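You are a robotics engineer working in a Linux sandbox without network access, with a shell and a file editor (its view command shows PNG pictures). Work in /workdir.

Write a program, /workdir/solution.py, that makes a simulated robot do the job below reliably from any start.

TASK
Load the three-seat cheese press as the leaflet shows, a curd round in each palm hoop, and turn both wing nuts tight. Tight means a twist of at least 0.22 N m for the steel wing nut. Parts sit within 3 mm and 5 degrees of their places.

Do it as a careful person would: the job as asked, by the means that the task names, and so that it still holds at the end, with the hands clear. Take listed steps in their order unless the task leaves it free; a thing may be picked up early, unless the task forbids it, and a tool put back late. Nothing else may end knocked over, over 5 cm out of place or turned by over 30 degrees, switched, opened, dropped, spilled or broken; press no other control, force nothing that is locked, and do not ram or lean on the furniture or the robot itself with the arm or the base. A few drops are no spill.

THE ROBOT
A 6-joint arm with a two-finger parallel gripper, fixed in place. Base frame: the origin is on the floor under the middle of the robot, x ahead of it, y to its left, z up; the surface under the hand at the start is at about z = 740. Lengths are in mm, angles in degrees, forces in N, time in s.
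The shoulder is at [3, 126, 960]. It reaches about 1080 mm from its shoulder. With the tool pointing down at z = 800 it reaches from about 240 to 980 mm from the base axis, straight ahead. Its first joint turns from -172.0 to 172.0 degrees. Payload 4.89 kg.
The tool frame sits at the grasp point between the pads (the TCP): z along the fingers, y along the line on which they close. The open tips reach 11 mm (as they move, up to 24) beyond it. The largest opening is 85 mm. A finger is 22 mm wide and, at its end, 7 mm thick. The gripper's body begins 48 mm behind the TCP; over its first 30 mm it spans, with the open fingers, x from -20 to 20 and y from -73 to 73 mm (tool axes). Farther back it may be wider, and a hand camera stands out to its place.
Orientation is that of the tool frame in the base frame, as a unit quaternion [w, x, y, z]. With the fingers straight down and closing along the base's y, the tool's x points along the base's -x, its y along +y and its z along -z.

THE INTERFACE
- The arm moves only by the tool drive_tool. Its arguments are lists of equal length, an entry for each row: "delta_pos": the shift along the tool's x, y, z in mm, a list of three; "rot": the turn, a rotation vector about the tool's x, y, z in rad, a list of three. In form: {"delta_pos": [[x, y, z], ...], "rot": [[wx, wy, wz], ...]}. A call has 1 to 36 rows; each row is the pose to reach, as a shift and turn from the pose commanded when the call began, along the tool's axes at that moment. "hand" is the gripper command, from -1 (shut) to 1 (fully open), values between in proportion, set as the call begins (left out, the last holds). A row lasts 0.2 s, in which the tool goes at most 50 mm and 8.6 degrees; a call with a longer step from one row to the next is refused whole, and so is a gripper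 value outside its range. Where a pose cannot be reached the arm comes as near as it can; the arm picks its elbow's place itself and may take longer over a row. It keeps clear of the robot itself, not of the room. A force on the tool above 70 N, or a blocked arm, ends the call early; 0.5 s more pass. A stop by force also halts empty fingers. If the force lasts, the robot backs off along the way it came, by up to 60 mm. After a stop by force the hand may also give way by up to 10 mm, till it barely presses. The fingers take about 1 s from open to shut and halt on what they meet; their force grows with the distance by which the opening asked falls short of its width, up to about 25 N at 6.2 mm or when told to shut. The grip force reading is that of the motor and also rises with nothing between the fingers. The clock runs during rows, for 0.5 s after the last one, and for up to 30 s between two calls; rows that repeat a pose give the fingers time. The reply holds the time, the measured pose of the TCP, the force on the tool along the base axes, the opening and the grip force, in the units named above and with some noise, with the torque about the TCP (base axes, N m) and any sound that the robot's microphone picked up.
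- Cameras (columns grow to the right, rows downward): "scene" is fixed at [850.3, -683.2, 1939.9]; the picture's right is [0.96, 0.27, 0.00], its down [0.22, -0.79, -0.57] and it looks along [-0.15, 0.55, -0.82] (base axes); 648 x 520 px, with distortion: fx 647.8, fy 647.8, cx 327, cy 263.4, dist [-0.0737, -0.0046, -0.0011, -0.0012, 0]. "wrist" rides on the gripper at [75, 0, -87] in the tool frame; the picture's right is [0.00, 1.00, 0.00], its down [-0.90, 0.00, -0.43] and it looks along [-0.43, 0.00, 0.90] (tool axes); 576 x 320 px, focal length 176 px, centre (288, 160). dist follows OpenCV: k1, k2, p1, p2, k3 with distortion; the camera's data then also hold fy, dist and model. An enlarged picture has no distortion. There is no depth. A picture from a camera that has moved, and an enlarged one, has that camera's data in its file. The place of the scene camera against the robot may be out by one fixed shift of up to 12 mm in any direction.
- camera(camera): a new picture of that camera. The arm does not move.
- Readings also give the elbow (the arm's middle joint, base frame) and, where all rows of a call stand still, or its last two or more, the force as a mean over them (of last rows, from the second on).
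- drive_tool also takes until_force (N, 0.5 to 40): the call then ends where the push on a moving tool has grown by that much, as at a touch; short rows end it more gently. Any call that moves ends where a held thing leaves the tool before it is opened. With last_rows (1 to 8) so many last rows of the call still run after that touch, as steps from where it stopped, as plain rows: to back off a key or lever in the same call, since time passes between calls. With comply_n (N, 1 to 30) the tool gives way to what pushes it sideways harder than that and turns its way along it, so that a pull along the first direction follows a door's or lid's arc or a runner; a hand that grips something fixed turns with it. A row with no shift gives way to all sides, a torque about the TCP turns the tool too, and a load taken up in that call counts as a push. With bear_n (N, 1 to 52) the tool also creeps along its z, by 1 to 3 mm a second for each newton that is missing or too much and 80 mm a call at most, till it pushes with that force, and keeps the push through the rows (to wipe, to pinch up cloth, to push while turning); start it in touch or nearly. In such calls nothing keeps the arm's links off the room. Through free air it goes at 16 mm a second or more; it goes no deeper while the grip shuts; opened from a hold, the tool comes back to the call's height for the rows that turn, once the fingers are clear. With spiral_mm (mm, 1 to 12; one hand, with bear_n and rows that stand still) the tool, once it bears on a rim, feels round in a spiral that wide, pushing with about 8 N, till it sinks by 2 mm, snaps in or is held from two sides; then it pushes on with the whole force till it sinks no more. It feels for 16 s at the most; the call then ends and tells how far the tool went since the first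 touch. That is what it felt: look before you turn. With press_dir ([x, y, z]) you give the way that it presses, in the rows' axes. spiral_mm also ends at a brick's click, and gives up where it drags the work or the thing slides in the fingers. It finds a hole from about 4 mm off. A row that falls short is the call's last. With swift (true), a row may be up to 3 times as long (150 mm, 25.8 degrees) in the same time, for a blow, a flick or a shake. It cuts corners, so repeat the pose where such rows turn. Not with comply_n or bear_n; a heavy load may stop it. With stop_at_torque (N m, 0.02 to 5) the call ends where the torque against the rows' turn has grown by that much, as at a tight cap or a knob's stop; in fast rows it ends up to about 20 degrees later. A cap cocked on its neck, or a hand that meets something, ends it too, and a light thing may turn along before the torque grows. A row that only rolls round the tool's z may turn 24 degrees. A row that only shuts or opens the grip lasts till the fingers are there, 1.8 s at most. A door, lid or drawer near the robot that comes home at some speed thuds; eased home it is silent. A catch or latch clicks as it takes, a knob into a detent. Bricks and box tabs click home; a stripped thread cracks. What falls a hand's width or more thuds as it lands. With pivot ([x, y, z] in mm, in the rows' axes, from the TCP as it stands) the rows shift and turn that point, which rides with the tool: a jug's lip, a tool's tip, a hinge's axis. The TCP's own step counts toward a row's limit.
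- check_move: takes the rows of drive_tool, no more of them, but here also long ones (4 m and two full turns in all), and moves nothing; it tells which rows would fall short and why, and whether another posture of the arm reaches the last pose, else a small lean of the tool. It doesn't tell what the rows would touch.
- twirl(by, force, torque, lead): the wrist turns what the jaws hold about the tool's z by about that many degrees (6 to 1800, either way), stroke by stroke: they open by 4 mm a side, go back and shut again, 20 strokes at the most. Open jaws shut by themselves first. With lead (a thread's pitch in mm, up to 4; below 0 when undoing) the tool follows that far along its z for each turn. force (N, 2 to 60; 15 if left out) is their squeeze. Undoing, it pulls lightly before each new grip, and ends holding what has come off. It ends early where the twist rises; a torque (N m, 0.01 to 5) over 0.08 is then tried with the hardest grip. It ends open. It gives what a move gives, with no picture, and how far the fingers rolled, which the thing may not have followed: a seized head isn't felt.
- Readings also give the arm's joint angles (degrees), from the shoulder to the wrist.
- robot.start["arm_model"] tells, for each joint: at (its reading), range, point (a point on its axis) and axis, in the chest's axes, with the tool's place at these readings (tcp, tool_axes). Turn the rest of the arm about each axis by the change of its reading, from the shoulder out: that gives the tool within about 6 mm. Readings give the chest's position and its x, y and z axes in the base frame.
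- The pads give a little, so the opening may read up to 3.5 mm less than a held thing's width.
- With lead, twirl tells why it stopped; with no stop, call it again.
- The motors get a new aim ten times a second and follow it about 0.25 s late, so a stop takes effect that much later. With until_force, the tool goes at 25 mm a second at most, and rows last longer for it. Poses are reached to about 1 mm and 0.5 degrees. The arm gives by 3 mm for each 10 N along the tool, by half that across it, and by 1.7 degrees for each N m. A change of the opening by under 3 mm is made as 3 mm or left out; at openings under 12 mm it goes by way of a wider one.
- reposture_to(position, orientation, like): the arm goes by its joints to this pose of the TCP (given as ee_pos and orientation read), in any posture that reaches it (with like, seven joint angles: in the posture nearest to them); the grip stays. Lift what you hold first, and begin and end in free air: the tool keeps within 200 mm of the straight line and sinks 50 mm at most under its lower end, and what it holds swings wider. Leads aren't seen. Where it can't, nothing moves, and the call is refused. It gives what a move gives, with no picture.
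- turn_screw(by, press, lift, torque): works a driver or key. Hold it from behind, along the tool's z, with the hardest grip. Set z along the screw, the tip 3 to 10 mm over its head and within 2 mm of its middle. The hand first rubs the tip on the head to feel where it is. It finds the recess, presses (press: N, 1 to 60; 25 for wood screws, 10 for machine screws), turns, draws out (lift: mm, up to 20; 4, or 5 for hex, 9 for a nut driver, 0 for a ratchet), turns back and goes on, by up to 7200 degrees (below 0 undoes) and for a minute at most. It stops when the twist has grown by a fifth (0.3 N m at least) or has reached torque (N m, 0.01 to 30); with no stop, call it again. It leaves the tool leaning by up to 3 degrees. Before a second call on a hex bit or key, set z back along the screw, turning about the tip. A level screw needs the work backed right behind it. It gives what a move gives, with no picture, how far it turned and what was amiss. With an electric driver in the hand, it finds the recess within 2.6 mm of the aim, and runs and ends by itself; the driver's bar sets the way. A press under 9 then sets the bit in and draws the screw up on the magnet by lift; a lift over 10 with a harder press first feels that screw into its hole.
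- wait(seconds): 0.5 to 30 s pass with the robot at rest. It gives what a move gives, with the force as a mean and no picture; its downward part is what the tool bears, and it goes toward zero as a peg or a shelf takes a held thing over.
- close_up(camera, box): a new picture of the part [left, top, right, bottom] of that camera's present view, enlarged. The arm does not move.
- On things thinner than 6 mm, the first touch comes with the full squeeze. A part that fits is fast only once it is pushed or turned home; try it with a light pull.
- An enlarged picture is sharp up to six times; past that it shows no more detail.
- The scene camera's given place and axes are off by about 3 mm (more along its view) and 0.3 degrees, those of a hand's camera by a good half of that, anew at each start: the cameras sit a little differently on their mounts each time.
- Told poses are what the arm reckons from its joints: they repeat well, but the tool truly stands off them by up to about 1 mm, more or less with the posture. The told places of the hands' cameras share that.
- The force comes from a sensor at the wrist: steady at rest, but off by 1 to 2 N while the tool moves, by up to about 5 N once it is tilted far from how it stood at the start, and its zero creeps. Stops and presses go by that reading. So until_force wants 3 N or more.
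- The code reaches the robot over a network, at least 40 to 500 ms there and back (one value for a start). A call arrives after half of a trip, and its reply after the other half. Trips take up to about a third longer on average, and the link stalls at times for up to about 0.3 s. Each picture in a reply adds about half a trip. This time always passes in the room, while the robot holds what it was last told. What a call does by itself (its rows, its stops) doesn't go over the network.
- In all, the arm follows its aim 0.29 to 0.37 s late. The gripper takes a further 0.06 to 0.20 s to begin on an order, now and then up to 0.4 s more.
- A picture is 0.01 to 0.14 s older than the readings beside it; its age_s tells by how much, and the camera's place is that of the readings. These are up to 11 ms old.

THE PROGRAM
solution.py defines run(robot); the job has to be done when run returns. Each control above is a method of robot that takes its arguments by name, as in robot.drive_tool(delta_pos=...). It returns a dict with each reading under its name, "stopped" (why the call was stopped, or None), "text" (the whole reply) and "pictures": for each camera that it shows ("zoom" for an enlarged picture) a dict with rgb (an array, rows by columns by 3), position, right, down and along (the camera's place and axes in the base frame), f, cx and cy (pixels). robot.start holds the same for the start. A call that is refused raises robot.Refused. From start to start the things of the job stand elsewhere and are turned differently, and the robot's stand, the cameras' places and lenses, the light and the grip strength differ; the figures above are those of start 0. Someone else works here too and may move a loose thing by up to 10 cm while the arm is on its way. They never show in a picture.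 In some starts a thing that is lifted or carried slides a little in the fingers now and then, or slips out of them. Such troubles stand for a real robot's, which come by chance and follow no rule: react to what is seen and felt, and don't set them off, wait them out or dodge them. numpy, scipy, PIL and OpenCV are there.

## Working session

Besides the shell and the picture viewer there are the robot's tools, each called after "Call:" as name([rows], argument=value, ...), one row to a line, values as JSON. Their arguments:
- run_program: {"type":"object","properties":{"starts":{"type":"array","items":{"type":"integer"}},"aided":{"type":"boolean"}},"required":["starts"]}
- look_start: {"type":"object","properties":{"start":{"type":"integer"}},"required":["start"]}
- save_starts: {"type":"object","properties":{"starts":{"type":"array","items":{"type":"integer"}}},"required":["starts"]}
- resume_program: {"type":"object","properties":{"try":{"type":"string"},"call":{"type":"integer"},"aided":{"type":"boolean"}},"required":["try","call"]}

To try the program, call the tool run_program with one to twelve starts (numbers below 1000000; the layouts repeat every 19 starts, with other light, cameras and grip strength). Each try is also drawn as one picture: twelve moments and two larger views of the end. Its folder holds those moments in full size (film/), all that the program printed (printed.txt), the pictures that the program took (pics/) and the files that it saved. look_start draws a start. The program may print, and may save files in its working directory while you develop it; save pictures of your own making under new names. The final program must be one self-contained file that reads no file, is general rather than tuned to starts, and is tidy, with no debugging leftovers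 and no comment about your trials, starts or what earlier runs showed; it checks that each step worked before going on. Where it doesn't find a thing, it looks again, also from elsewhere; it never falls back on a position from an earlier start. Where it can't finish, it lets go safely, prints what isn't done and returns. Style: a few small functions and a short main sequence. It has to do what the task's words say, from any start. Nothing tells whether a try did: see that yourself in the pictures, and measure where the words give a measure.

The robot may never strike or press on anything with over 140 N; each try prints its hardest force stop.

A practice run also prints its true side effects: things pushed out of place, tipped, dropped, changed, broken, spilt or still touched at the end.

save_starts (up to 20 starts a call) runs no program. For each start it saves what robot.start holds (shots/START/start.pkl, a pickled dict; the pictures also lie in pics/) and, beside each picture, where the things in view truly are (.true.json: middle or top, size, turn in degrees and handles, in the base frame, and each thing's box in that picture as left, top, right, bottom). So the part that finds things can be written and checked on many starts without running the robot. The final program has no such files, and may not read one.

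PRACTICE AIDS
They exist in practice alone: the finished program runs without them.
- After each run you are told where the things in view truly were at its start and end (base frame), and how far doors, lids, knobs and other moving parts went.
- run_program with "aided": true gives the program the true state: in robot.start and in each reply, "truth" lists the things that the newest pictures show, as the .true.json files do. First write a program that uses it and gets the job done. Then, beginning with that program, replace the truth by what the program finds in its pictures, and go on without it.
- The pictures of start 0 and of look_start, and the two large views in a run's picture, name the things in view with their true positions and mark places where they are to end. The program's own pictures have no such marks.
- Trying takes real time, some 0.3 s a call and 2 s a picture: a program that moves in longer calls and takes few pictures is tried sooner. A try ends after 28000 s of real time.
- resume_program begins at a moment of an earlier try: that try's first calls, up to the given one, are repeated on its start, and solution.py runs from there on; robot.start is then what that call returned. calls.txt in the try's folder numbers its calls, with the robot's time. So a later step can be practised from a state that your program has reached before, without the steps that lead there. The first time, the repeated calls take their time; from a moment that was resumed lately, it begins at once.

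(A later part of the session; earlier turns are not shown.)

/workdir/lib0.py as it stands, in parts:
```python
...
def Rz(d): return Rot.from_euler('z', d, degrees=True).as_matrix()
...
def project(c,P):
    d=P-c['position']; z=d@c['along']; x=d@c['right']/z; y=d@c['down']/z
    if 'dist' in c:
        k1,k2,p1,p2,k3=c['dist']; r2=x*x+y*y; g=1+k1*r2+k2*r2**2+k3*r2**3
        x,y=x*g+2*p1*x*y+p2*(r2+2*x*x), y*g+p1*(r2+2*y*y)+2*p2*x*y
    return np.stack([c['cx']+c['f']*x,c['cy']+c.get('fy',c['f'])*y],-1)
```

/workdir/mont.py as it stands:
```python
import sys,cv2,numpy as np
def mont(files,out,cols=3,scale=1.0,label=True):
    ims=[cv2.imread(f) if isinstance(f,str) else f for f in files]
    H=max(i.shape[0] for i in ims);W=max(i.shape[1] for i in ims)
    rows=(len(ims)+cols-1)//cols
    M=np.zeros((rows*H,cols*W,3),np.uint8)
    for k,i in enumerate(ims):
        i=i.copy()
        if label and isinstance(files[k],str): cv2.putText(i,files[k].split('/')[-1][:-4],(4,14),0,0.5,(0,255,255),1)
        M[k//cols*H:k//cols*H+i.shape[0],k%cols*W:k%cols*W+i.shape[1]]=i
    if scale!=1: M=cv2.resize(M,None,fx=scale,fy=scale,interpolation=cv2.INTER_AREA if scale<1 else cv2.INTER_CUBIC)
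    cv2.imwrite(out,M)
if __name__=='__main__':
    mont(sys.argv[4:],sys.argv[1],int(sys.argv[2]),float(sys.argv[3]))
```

View /workdir/tmp/a.png

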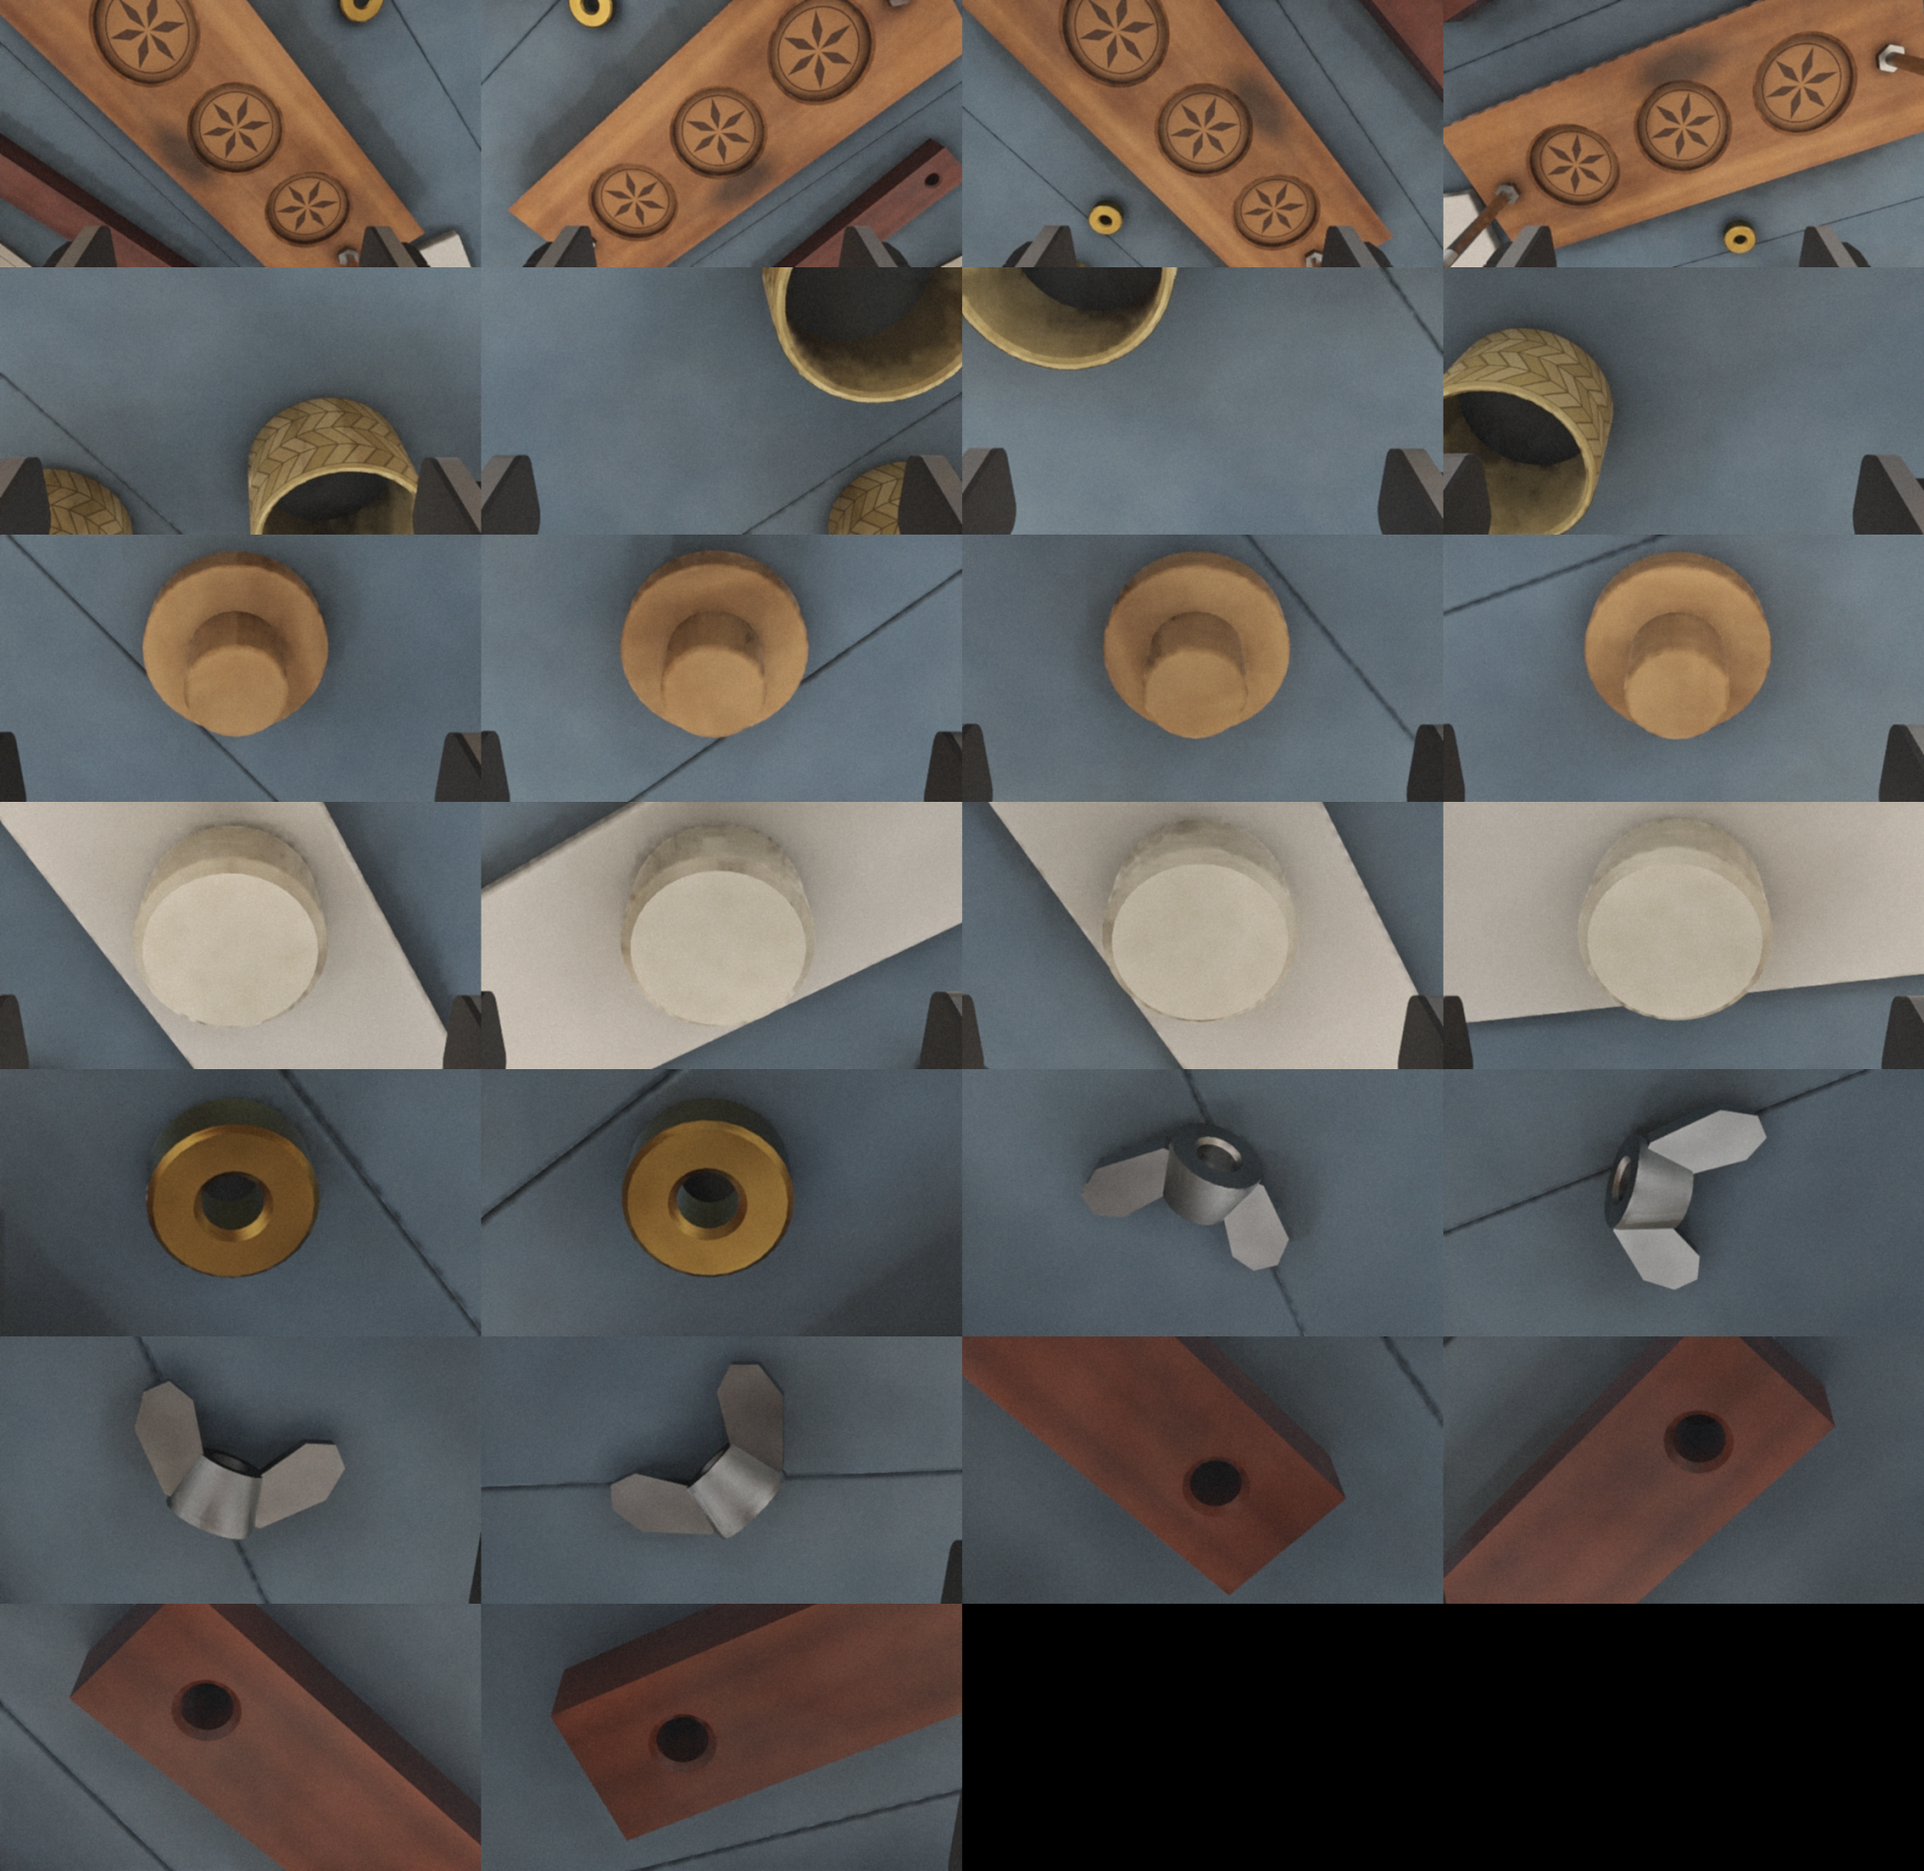

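View /workdir/tmp/b.png

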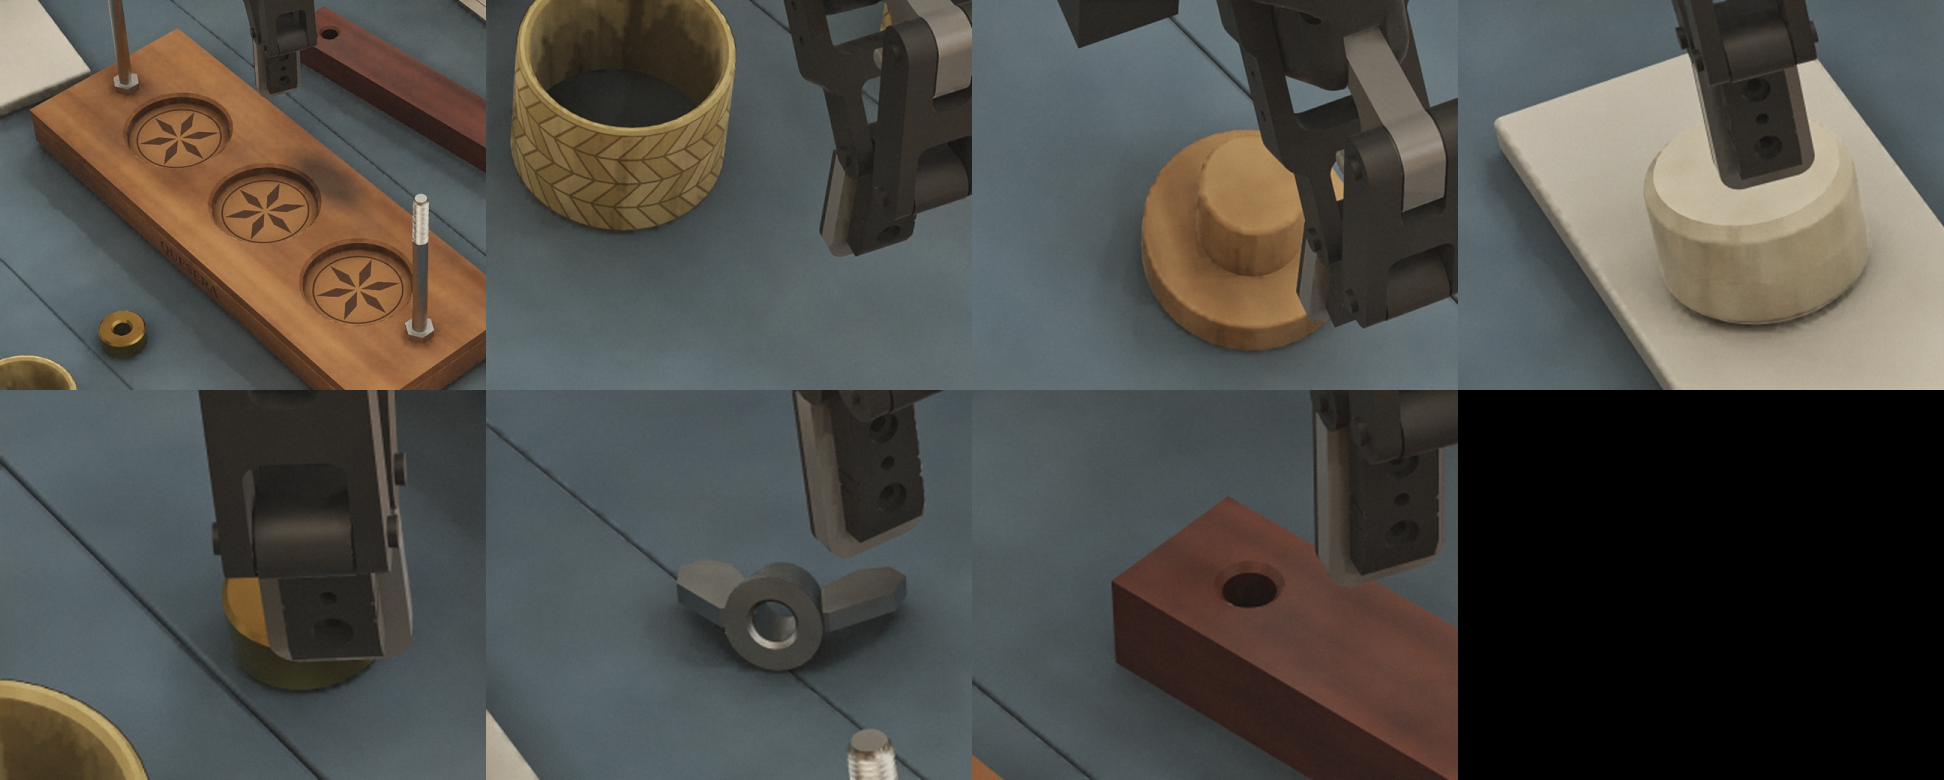

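```bash
cd /workdir && cat > geo1.py <<'EOF'
import pickle,cv2,numpy as np
from lib0 import *
from mont import mont
def rect(pic,C,half,res,R=np.eye(3)):
    g=np.arange(-half,half,res)+res/2
    X,Y=np.meshgrid(g,-g)
    P=np.array(C)+X[...,None]*R[:,0]+Y[...,None]*R[:,1]
    uv=project(pic,P).astype(np.float32)-0.5
    return cv2.remap(pic['rgb'],uv[...,0],uv[...,1],cv2.INTER_CUBIC)[:,:,::-1].copy()
def grid(im,half,res,step=10):
    n=im.shape[0]
    for v in np.arange(-(half//step)*step,half+1,step):
        k=int(round((v+half)/res))
        for j in np.arange(-(half//step)*step,half+1,step):
            cv2.circle(im,(k,int(round((j+half)/res))),1 if (v or j) else 3,(0,255,0),-1)
    return im
if __name__=='__main__':
    D=pickle.load(open('runs/005_start7/geo.pkl','rb'))
    ims=[]
    for z in (762,768):
        for d in D:
            if d[0]=='bed' and d[1]!='scene': ims.append(grid(rect(d[2],[514.5,-328.5,z],45,0.2,Rz(-89)),45,0.2))
    mont(ims,'tmp/a.png',4)
EOF
python3 geo1.py
```

```text
(no output)
```

View /workdir/tmp/a.png

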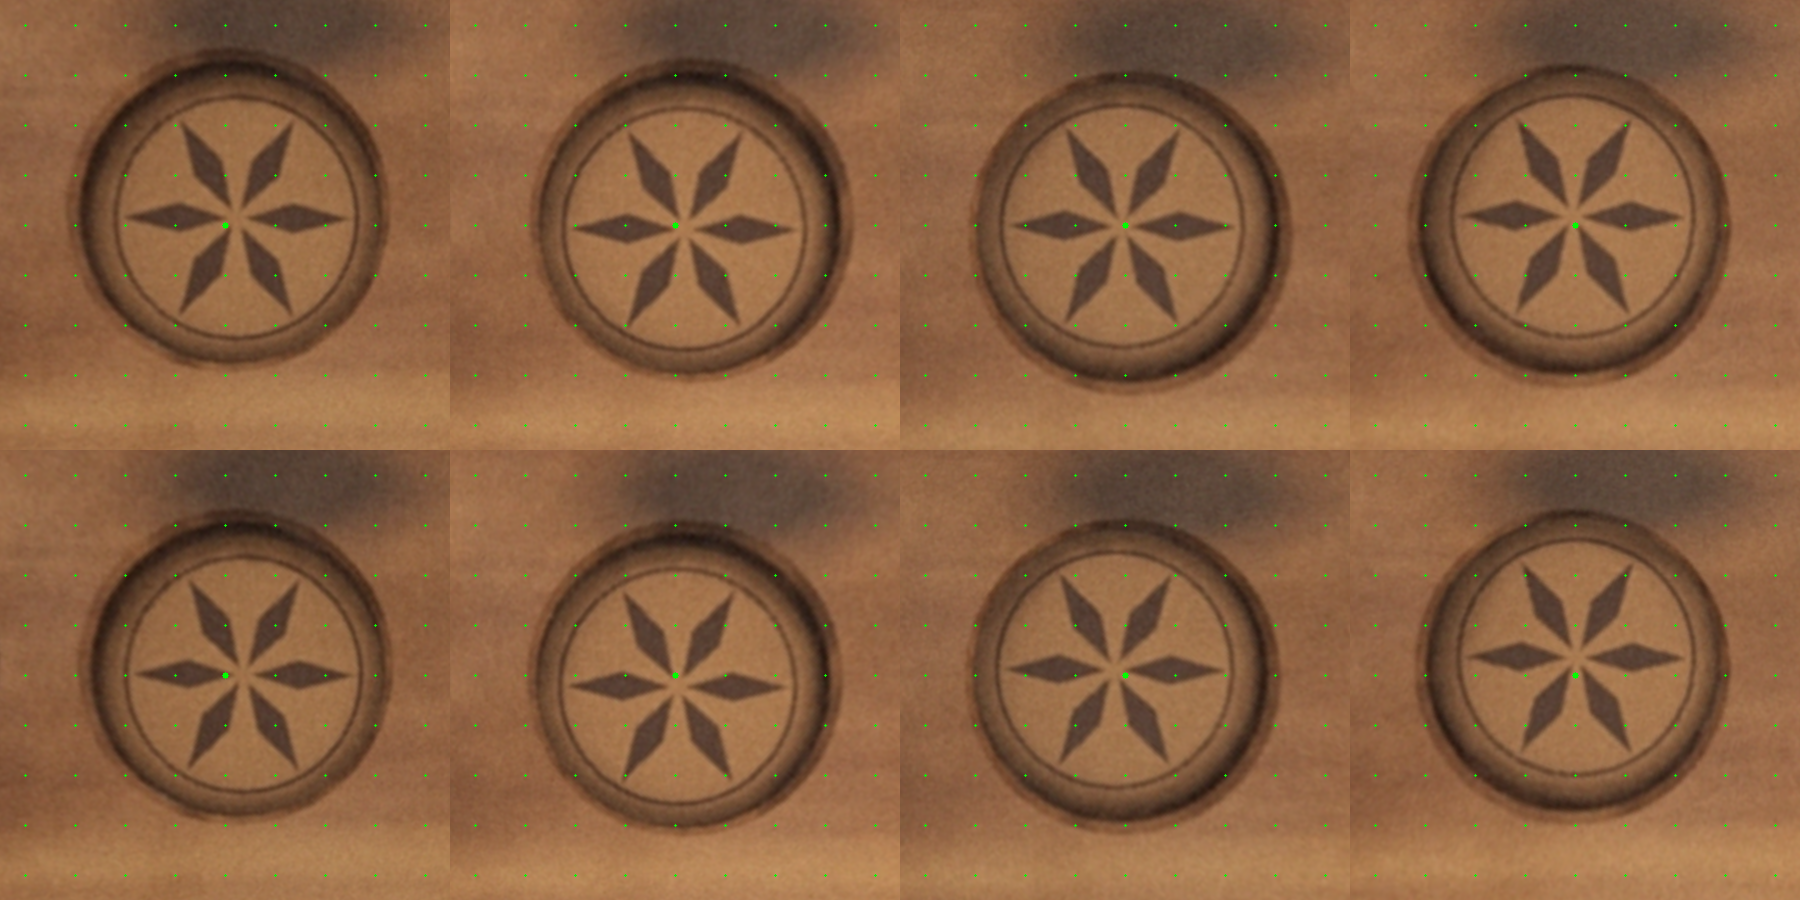

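```bash
cd /workdir && cat > lib1.py <<'EOF'
import numpy as np, cv2, time, pickle
from scipy.spatial.transform import Rotation as Rot
np.set_printoptions(precision=2, suppress=True, linewidth=200)
DOWN = np.diag([-1., 1., -1.])
UP=np.array([0,0,1.])
def Rz(d): return Rot.from_euler('z', d, degrees=True).as_matrix()
def Ry(d): return Rot.from_euler('y', d, degrees=True).as_matrix()
def att(yaw, tilt=0): return Rz(yaw) @ Ry(-tilt) @ DOWN   # tilt>0: fingers point away from the camera side, camera goes low
def tip(w): return 11+np.sqrt(57.15**2-(w/2-4.9)**2)-43
def pose_of(r):
    w,x,y,z = r['orientation']
    return np.array(r['ee_pos'],float), Rot.from_quat([x,y,z,w]).as_matrix()
def wrap(a): return (a+180)%360-180
def q1_of(p): 
    d=np.array(p[:2])-[60,0]; return np.degrees(np.arctan2(d[1],d[0])-np.arcsin(127/np.hypot(*d)))
def yaw_of(R): return np.degrees(np.arctan2(-R[0,1],R[1,1]))
class Arm:
    def __init__(s, robot):
        s.robot=robot; s.r=robot.start; s.p,s.R=pose_of(s.r); s.truth=robot.start.get('truth'); s.quiet=False
    def drive(s,poses,tag='',keep=False,**kw):
        d=[(s.R.T@(np.array(p,float)-s.p)).tolist() for p,R in poses]; w=[Rot.from_matrix(s.R.T@R).as_rotvec().tolist() for p,R in poses]
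        r=s.r=s.robot.drive_tool(delta_pos=d,rot=w,**kw)
        s.p,s.R=np.array(poses[-1][0],float),poses[-1][1]
        if tag or r['stopped']: s.show(tag)
        if r['stopped'] or not keep: s.p,s.R=pose_of(r)
        return r
    def go(s,p,R=None,step=45,turn=8,hold=0,lead=0,tag='',**kw):
        R=s.R if R is None else R; p=np.array(p,float)
        w=Rot.from_matrix(s.R.T@R).as_rotvec()
        n=max(1,int(np.ceil(max(np.linalg.norm(p-s.p)/step,np.degrees(np.linalg.norm(w))/turn))))
        poses=[(s.p,s.R)]*lead+[(s.p+(p-s.p)*k/n,s.R@Rot.from_rotvec(w*k/n).as_matrix()) for k in range(1,n+1)]+[(p,R)]*hold
        return s.drive(poses,tag,**kw)
    def travel(s,p,R,z=930,tag=''):
        if s.p[2]<z-5: s.go([s.p[0],s.p[1],z])
        q=s.r['joint angles']; y0=yaw_of(s.R); q6=wrap(q1_of(p)-yaw_of(R)); 
        dy=wrap(q1_of(p)-q[0])-(q6-q[6])
        dy=dy+wrap(yaw_of(R)-y0-dy)
        if abs(dy)>150: s.go((s.p+[p[0],p[1],s.p[2]])/2,Rz(dy/2)@s.R)
        s.go([p[0],p[1],max(z,p[2])],R)
        s.settle(p,R,tag)
    def settle(s,p,R,tag=''):
        for k in range(4):
            s.go(p,R)
            if np.linalg.norm(s.p-p)<0.45 and np.degrees(Rot.from_matrix(s.R.T@R).magnitude())<0.2: break
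        if tag: print(tag,'settled',k,s.p-p,np.degrees(Rot.from_matrix(s.R@R.T).as_rotvec()))
    def show(s,tag=''):
        r=s.r; mp,mR=pose_of(r)
        extra={k:v for k,v in r.items() if k not in ('stopped','text','time_s','ee_pos','orientation','wrist_force','wrist_torque','grip_width','grip_force','joint angles','elbow','chest position','chest axes','truth','pictures') and not k.startswith('joints allow')}
        print(f"{tag} t={r['time_s']} p={mp} e={mp-s.p} eR={np.degrees(Rot.from_matrix(mR@s.R.T).as_rotvec())} F={r['wrist_force']} T={r['wrist_torque']} w={r['grip_width']} gf={r['grip_force']} q6={r['joint angles'][6]} {(r['stopped'] or '')[:70]} {extra or ''}")
    def hand(s,width,hold=2,tag='',**kw):
        return s.go(s.p,s.R,hold=hold,hand=width/42.5-1,tag=tag,**kw)
    def wait(s,t=0.5,tag='wait'):
        s.r=s.robot.wait(seconds=t); s.show(tag)
    def cam(s,name):
        r=s.robot.camera(camera=name); s.truth=r.get('truth'); return r['pictures'][name]
    def find(s,name,near=None):
        s.cam('scene'); t=list(s.truth); s.cam('wrist'); t+=[x for x in s.truth if x not in t]
        c=[x for x in t if name in x['name']]
        if near is not None: c.sort(key=lambda x:np.hypot(*(np.array(x['centre'][:2])-near[:2])))
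        return c
    def wristcam(s):
        p,R=pose_of(s.r); return dict(position=p+R@[75,0,-87],right=R[:,1],down=R@[-.9026,0,-.4305],along=R@[-.4305,0,.9026],f=176.2,cx=288,cy=160)
    def zoom(s,cam,P,half):
        pic=s.wristcam() if cam=='wrist' else s.robot.start['pictures'].get('scene') or s.cam('scene')
        uv=project(pic,np.array(P,float)); z=(np.array(P)-pic['position'])@pic['along']; h=half*pic['f']/z
        H,W=(320,576) if cam=='wrist' else (520,648)
        box=[max(0,uv[0]-h),max(0,uv[1]-h),min(W,uv[0]+h),min(H,uv[1]+h)]
        r=s.robot.close_up(camera=cam,box=[int(round(b)) for b in box]); s.truth=r.get('truth')
        return r['pictures']['zoom']
def project(c,P):
    d=P-c['position']; z=d@c['along']; x=d@c['right']/z; y=d@c['down']/z
    if 'dist' in c:
        k1,k2,p1,p2,k3=c['dist']; r2=x*x+y*y; g=1+k1*r2+k2*r2**2+k3*r2**3
        x,y=x*g+2*p1*x*y+p2*(r2+2*x*x), y*g+p1*(r2+2*y*y)+2*p2*x*y
    return np.stack([c['cx']+c['f']*x,c['cy']+c.get('fy',c['f'])*y],-1)
EOF
cat > e3.py <<'EOF'
def run(robot):
    a=Arm(robot); data=[]
    a.travel([450,-750,800],att(-60),tag='free')
    for wd in (85,60,50,30,10):
        a.hand(wd,hold=4)
        a.settle([450,-750,745+tip(wd)],att(-60))
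        a.go([450,-750,735+tip(wd)],step=0.7,until_force=3,tag=f'touch{wd} model {740+tip(wd):.1f}')
        a.go([450,-750,780],att(-60))
    a.hand(85)
    B=np.array([514,-328,770.])
    for yaw,tilt,off in ((0,0,(30,0,915)),(0,0,(100,0,915)),(0,0,(30,70,915)),(0,0,(30,-70,915)),(0,0,(60,0,1000)),(-90,0,(0,-30,915)),(-180,0,(-30,0,915)),(-180,0,(-100,0,915)),(0,25,(-70,0,905)),(0,-25,(80,0,920))):
        a.travel(np.r_[B[:2]+off[:2],off[2]],att(yaw,tilt),tag='bed')
        data.append(('bed',yaw,a.zoom('wrist',B,85),pose_of(a.r)))
    for s in (1,-1):
        S=B+Rz(-89)@[126*s,0,90]
        for yaw,tilt in ((0,0),(0,30),(-90,20),(-180,20)):
            R=att(yaw,tilt); a.travel(S+[0,0,9]-R[:,2]*45,R,z=950)
            data.append(('stud',s,a.zoom('wrist',S,20),pose_of(a.r)))
    for name,near,half in (('hoop',[532,-604],45),('follower',[361,-699],38),('curd',[691,-95],38),('collar',[360,-94],20),('nut',[608,-16],28),('beam',[643,-240],25)):
        for yaw,tilt,d in ((0,0,(0,0,0)),(-90,0,(0,0,0)),(0,0,(75,0,0)),(0,25,(0,0,0))):
            for k in range(2):
                t=a.find(name,np.array(near))[0]; P=np.array(t['centre'])
                if name=='beam': P=P-Rz(t['yaw'])@[126,0,0]
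                R=att(yaw+(0 if name!='follower' else -40),tilt)
                T=np.r_[P[:2],t['foot_top_z'][1]]-R[:,2]*(35 if name!='collar' else 55)+R@[-d[0],0,0]
                a.travel(T,R,z=900 if (yaw,tilt,d[0],k)==(0,0,0,0) else 850)
            data.append((name,t,a.zoom('wrist',P,half),pose_of(a.r)))
    pickle.dump(data,open('geo.pkl','wb'))
EOF
cat lib1.py e3.py > solution.py; python3 - <<'EOF'
import json
for i in range(19):
    t=json.load(open(f'/workdir/shots/{i}/pics/000_wrist.true.json'))['things']
    print(i,[(x['name'],x['centre'],x['size'],x['yaw']) for x in t if x['name'].split()[-1] not in ('bed','hoop','round','follower','beam','collar','nut')])
EOF
```

```text
0 [('white draining board', [378.0, 378.0, 745.0], [210.0, 80.0, 10.0], -45.0)]
1 []
2 [('white draining board', [351.0, 426.0, 745.0], [210.0, 80.0, 10.0], -60.0)]
3 [('white draining board', [394.0, 368.0, 745.0], [210.0, 80.0, 10.0], -43.0)]
4 [('white draining board', [264.0, 447.0, 745.0], [210.0, 80.0, 10.0], -50.0)]
5 [('press leaflet', [831.0, -187.0, 873.0], [420.0, 193.0, 265.0], -85.0)]
6 []
7 [('press leaflet', [829.0, -370.0, 873.0], [420.0, 193.0, 265.0], -91.0)]
8 []
9 []
10 [('press leaflet', [751.0, 479.0, 873.0], [420.0, 193.0, 265.0], -43.0)]
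11 [('white draining board', [414.0, 414.0, 745.0], [210.0, 80.0, 10.0], -45.0)]
12 []
13 []
14 []
15 [('white draining board', [294.0, 484.0, 745.0], [210.0, 80.0, 10.0], -48.0)]
16 [('press leaflet', [867.0, -298.0, 873.0], [420.0, 193.0, 265.0], -80.0)]
17 []
18 []
```

Call:
run_program(starts=[7], aided=true)

```text
start 7: the program ran to its end; ended at 596 s after 559 calls; force stops 0; side effects: none; picture: runs/006_start7/film.png
truly, at the start (base frame, mm): three-seat press bed middle [514.0, -328.0, 805.0], turned -89.0 degrees; plaited palm hoop middle [325.0, -369.0, 762.0], turned 128.0 degrees; fresh curd round middle [493.0, -30.0, 765.0], turned -149.0 degrees; beech follower middle [361.0, -699.0, 758.0], turned 66.0 degrees; plaited palm hoop middle [636.0, -592.0, 762.0], turned 151.0 degrees; fresh curd round middle [691.0, -95.0, 755.0], turned -6.0 degrees; beech follower middle [565.0, -832.0, 758.0], turned -178.0 degrees; plaited palm hoop middle [532.0, -604.0, 762.0], turned 146.0 degrees; fresh curd round middle [293.0, -42.0, 755.0], turned -94.0 degrees; beech follower middle [583.0, -746.0, 758.0], turned -137.0 degrees; dark press beam middle [660.0, -363.0, 750.0], turned -82.0 degrees; brass collar middle [407.0, -340.0, 746.0], turned 80.0 degrees; brass collar middle [360.0, -94.0, 746.0], turned 161.0 degrees; steel wing nut middle [357.0, -28.0, 747.0], turned -82.0 degrees; steel wing nut middle [608.0, -16.0, 747.0], turned 135.0 degrees; press leaflet middle [829.0, -370.0, 873.0], turned -91.0 degrees
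truly, at the end (base frame, mm): three-seat press bed middle [514.0, -328.0, 805.0], turned -89.0 degrees; plaited palm hoop middle [325.0, -369.0, 762.0], turned 128.0 degrees; beech follower middle [361.0, -699.0, 758.0], turned 66.0 degrees; plaited palm hoop middle [636.0, -592.0, 762.0], turned 151.0 degrees; fresh curd round middle [639.0, -93.0, 755.0], turned -6.0 degrees; beech follower middle [565.0, -832.0, 758.0], turned -178.0 degrees; plaited palm hoop middle [532.0, -604.0, 762.0], turned 146.0 degrees; fresh curd round middle [293.0, -42.0, 755.0], turned -94.0 degrees; beech follower middle [583.0, -746.0, 758.0], turned -137.0 degrees; dark press beam middle [660.0, -363.0, 750.0], turned -82.0 degrees; brass collar middle [407.0, -340.0, 746.0], turned 80.0 degrees; brass collar middle [360.0, -94.0, 746.0], turned 161.0 degrees; steel wing nut middle [357.0, -28.0, 747.0], turned -82.0 degrees; steel wing nut middle [608.0, -16.0, 747.0], turned 135.0 degrees; press leaflet middle [829.0, -370.0, 873.0], turned -91.0 degrees; white draining board middle [493.0, -45.0, 745.0], turned -101.0 degrees
free settled 3 [ 0.5 -0.5  0. ] [-0.26  0.02 -0.26]
touch85 model 751.0 t=16.3 p=[ 450.  -749.8  751.1] e=[0.   0.2  5.06] eR=[-0.23 -0.4   0.  ] F=[-0.6, -0.3, 0.9] T=[0.02, -0.09, 0.0] w=85.3 gf=0.0 q6=-11.6 stopped in row 11: the force on the tool changed by as much as was ask {'stopped in row 11': "the force on the tool changed by as much as was asked; the commanded pose now lies on the row's line, as far along as the tool got"}
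touch60 model 759.3 t=27.0 p=[ 450.2 -750.6  759.1] e=[ 0.2  -0.6   4.76] eR=[0. 0. 0.] F=[0.2, -0.4, 0.7] T=[0.07, -0.01, 0.0] w=60.5 gf=0.1 q6=-11.9 stopped in row 12: the force on the tool changed by as much as was ask {'stopped in row 12': "the force on the tool changed by as much as was asked; the commanded pose now lies on the row's line, as far along as the tool got"}
touch50 model 761.5 t=37.4 p=[ 449.5 -750.5  761.2] e=[-0.5 -0.5  4.7] eR=[ 0.1  -0.06 -0.  ] F=[0.0, -0.2, 1.0] T=[0.03, 0.0, 0.0] w=50.3 gf=0.0 q6=-11.5 stopped in row 11: the force on the tool changed by as much as was ask {'stopped in row 11': "the force on the tool changed by as much as was asked; the commanded pose now lies on the row's line, as far along as the tool got"}
touch30 model 764.3 t=47.7 p=[ 449.8 -750.   763.8] e=[-0.2   0.    4.55] eR=[0. 0. 0.] F=[-0.2, -0.3, 0.6] T=[0.03, -0.01, 0.01] w=30.3 gf=0.0 q6=-11.5 stopped in row 10: the force on the tool changed by as much as was ask {'stopped in row 10': "the force on the tool changed by as much as was asked; the commanded pose now lies on the row's line, as far along as the tool got"}
touch10 model 765.1 t=58.6 p=[ 450.1 -750.   764.5] e=[0.1  0.   4.35] eR=[0. 0. 0.] F=[-0.6, -0.4, 0.6] T=[0.05, -0.08, 0.03] w=10.5 gf=0.0 q6=-11.5 stopped in row 12: the force on the tool changed by as much as was ask {'stopped in row 12': "the force on the tool changed by as much as was asked; the commanded pose now lies on the row's line, as far along as the tool got"}
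bed settled 3 [ 0.1 -0.1  0. ] [ 0.23 -0.11 -0.34]
bed settled 3 [0.8 0.1 0. ] [0.   0.   0.23]
bed settled 3 [ 0.  -0.8  0. ] [0.23 0.23 0.23]
bed settled 3 [-0.5  0.8  0.3] [-0.23  0.23 -0.34]
bed settled 3 [-0.5  0.1 -0.1] [0.   0.34 0.23]
bed settled 3 [-0.3  0.  -0.3] [-0.41 -0.24 -0.32]
bed settled 3 [-0.3  0.5  0.4] [ 0.11  0.   -0.  ]
bed settled 0 [ 0.3 -0.1 -0.1] [ 0.11 -0.11 -0.  ]
bed settled 3 [-0.1 -0.1  0.5] [-0.31 -0.07 -0.19]
bed settled 3 [-0.2 -0.3  0.6] [ 0.42 -0.04 -0.21]
```

```bash
cd /workdir && cat > geo2.py <<'EOF'
import pickle,cv2,numpy as np
from lib1 import *
from mont import mont
from geo1 import rect,grid
from scipy.optimize import least_squares
D=pickle.load(open('runs/006_start7/geo.pkl','rb'))
def corr(pic,c):
    A=np.stack([pic['right'],pic['down'],pic['along']],1); u,_,vt=np.linalg.svd(A); A=u@vt
    B=A@Rot.from_rotvec(np.radians(c[3:6])).as_matrix()
    return dict(pic,position=pic['position']+A@c[:3],right=B[:,0],down=B[:,1],along=B[:,2])
def petals(r0,r1,rm,w,sp):
    P=[];N=[]
    for s in (-1,0,1):
        for k in range(6):
            poly=np.array([[r0,0,0],[rm,-w,0],[r1,0,0],[rm,w,0]])@Rz(60*k).T+[s*sp,0,0]
            for i in range(4):
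                a,b=poly[i],poly[(i+1)%4]; t=(b-a)/np.linalg.norm(b-a)
                for f in ((.5,.65,.8) if i in(0,2) else (.2,.35,.5)): P.append(a+f*(b-a)); N.append(np.cross(t,UP))
    return np.array(P),np.array(N)
def search(pic,P,N,reach):
    g=cv2.GaussianBlur(pic['rgb'].astype(np.float32).mean(2),(0,0),0.8)
    uv=project(pic,P); T=np.cross(UP,N); t=project(pic,P+.1*T)-uv; n=np.stack([t[:,1],-t[:,0]],1); n/=np.linalg.norm(n,axis=1)[:,None]
    n*=np.sign(((project(pic,P+.1*N)-uv)*n).sum(1))[:,None]
    s=np.arange(-reach,reach+.01,.25)
    q=(uv[:,None]+s[None,:,None]*n[:,None]-.5).astype(np.float32)
    v=cv2.remap(g,q[...,0],q[...,1],cv2.INTER_CUBIC); d=v[:,4:]-v[:,:-4]; k=d.argmax(1)
    ok=(k>0)&(k<d.shape[1]-1)&(d.max(1)>3)
    return uv+s[2:-2][k][:,None]*n,n,ok
if __name__=='__main__':
    V=[d[2] for d in D if d[0]=='bed']
    x=np.array([514,-328,760,-89, 2,22.8,11.3,3,76.5, 0,0,0,0,0,0.])
    def model(x): 
        P,N=petals(*x[4:9]); R=Rz(x[3]); return P@R.T+x[:3],N@R.T
    for reach in (6,4,3,2,2):
        M=[search(corr(v,x[9:]),*model(x),reach) for v in V]
        def res(x):
            P,_=model(x); return np.concatenate([((project(corr(v,x[9:]),P)-m)*n).sum(1)[ok] for v,(m,n,ok) in zip(V,M)])
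        s=least_squares(res,x,loss='soft_l1',f_scale=.4); x=s.x; print(reach,x,np.median(abs(s.fun)),len(s.fun))
    np.save('tmp/cal7.npy',x)
    for v,(m,n,ok) in zip(V,M):
        P,_=model(x); c=corr(v,x[9:])
        r=least_squares(lambda d:((project(c,(P-x[:3])@Rz(d[3]).T+x[:3]+d[:3])-m)*n).sum(1)[ok],np.zeros(4),loss='soft_l1',f_scale=.4)
        r2=least_squares(lambda d:((project(c,(P-x[:3])@Rz(d[2]).T+x[:3]+[d[0],d[1],0])-m)*n).sum(1)[ok],np.zeros(3),loss='soft_l1',f_scale=.4)
        print(r.x,r2.x,np.median(abs(r.fun)),ok.sum())
    mont([corr(d[2],x[9:])['rgb'][:,:,::-1] for d in D if d[0]!='bed'],'tmp/a.png',4,0.85)
EOF
python3 geo2.py
```

```text
6 [ 513.47 -328.28  762.07  -88.71    1.63   23.5    11.57    3.09   79.99    1.49    1.48   -3.7     0.07    0.1    -0.22] 0.19252926351296873 1711
4 [ 513.47 -328.3   762.08  -88.73    2.02   22.96   11.58    3.19   80.07    1.42    1.47   -3.7     0.07    0.11   -0.19] 0.17396443616432125 2116
3 [ 513.47 -328.3   762.1   -88.73    1.94   23.04   11.59    3.18   80.07    1.35    1.42   -3.71    0.06    0.13   -0.19] 0.23065198086688857 2115
2 [ 513.47 -328.29  762.1   -88.73    1.98   23.02   11.6     3.19   80.07    1.37    1.44   -3.7     0.06    0.12   -0.19] 0.2415700020652028 2113
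2 [ 513.47 -328.29  762.09  -88.73    1.89   22.99   11.61    3.18   80.08    1.38    1.43   -3.71    0.06    0.12   -0.19] 0.23662454552933448 2113
[-0.06  0.03 -0.09 -0.01] [-0.07  0.03 -0.01] 0.12939740281086293 216
[ 0.13 -0.06  0.25 -0.01] [ 0.1  -0.07 -0.01] 0.18032865525947323 216
[-0.15  0.04 -0.2   0.  ] [-0.18  0.1   0.01] 0.1310818115183493 216
[ 0.    0.13 -0.13 -0.  ] [-0.02  0.09 -0.  ] 0.13290537144195602 216
[-0.02 -0.06 -0.11 -0.01] [-0.02 -0.06 -0.01] 0.12942268821317304 216
[-0.03 -0.09 -0.06  0.  ] [-0.03 -0.08  0.  ] 0.15478596394567146 169
[-0.05  0.    0.01 -0.01] [-0.05  0.   -0.01] 0.15206482293542395 216
[0.05 0.01 0.05 0.02] [0.05 0.01 0.02] 0.12942773617679268 216
[ 0.02 -0.05  0.05  0.07] [ 0.07 -0.05  0.07] 0.14327499981820413 216
[ 0.06  0.02  0.02 -0.02] [ 0.06  0.02 -0.02] 0.11871667198526148 216
```

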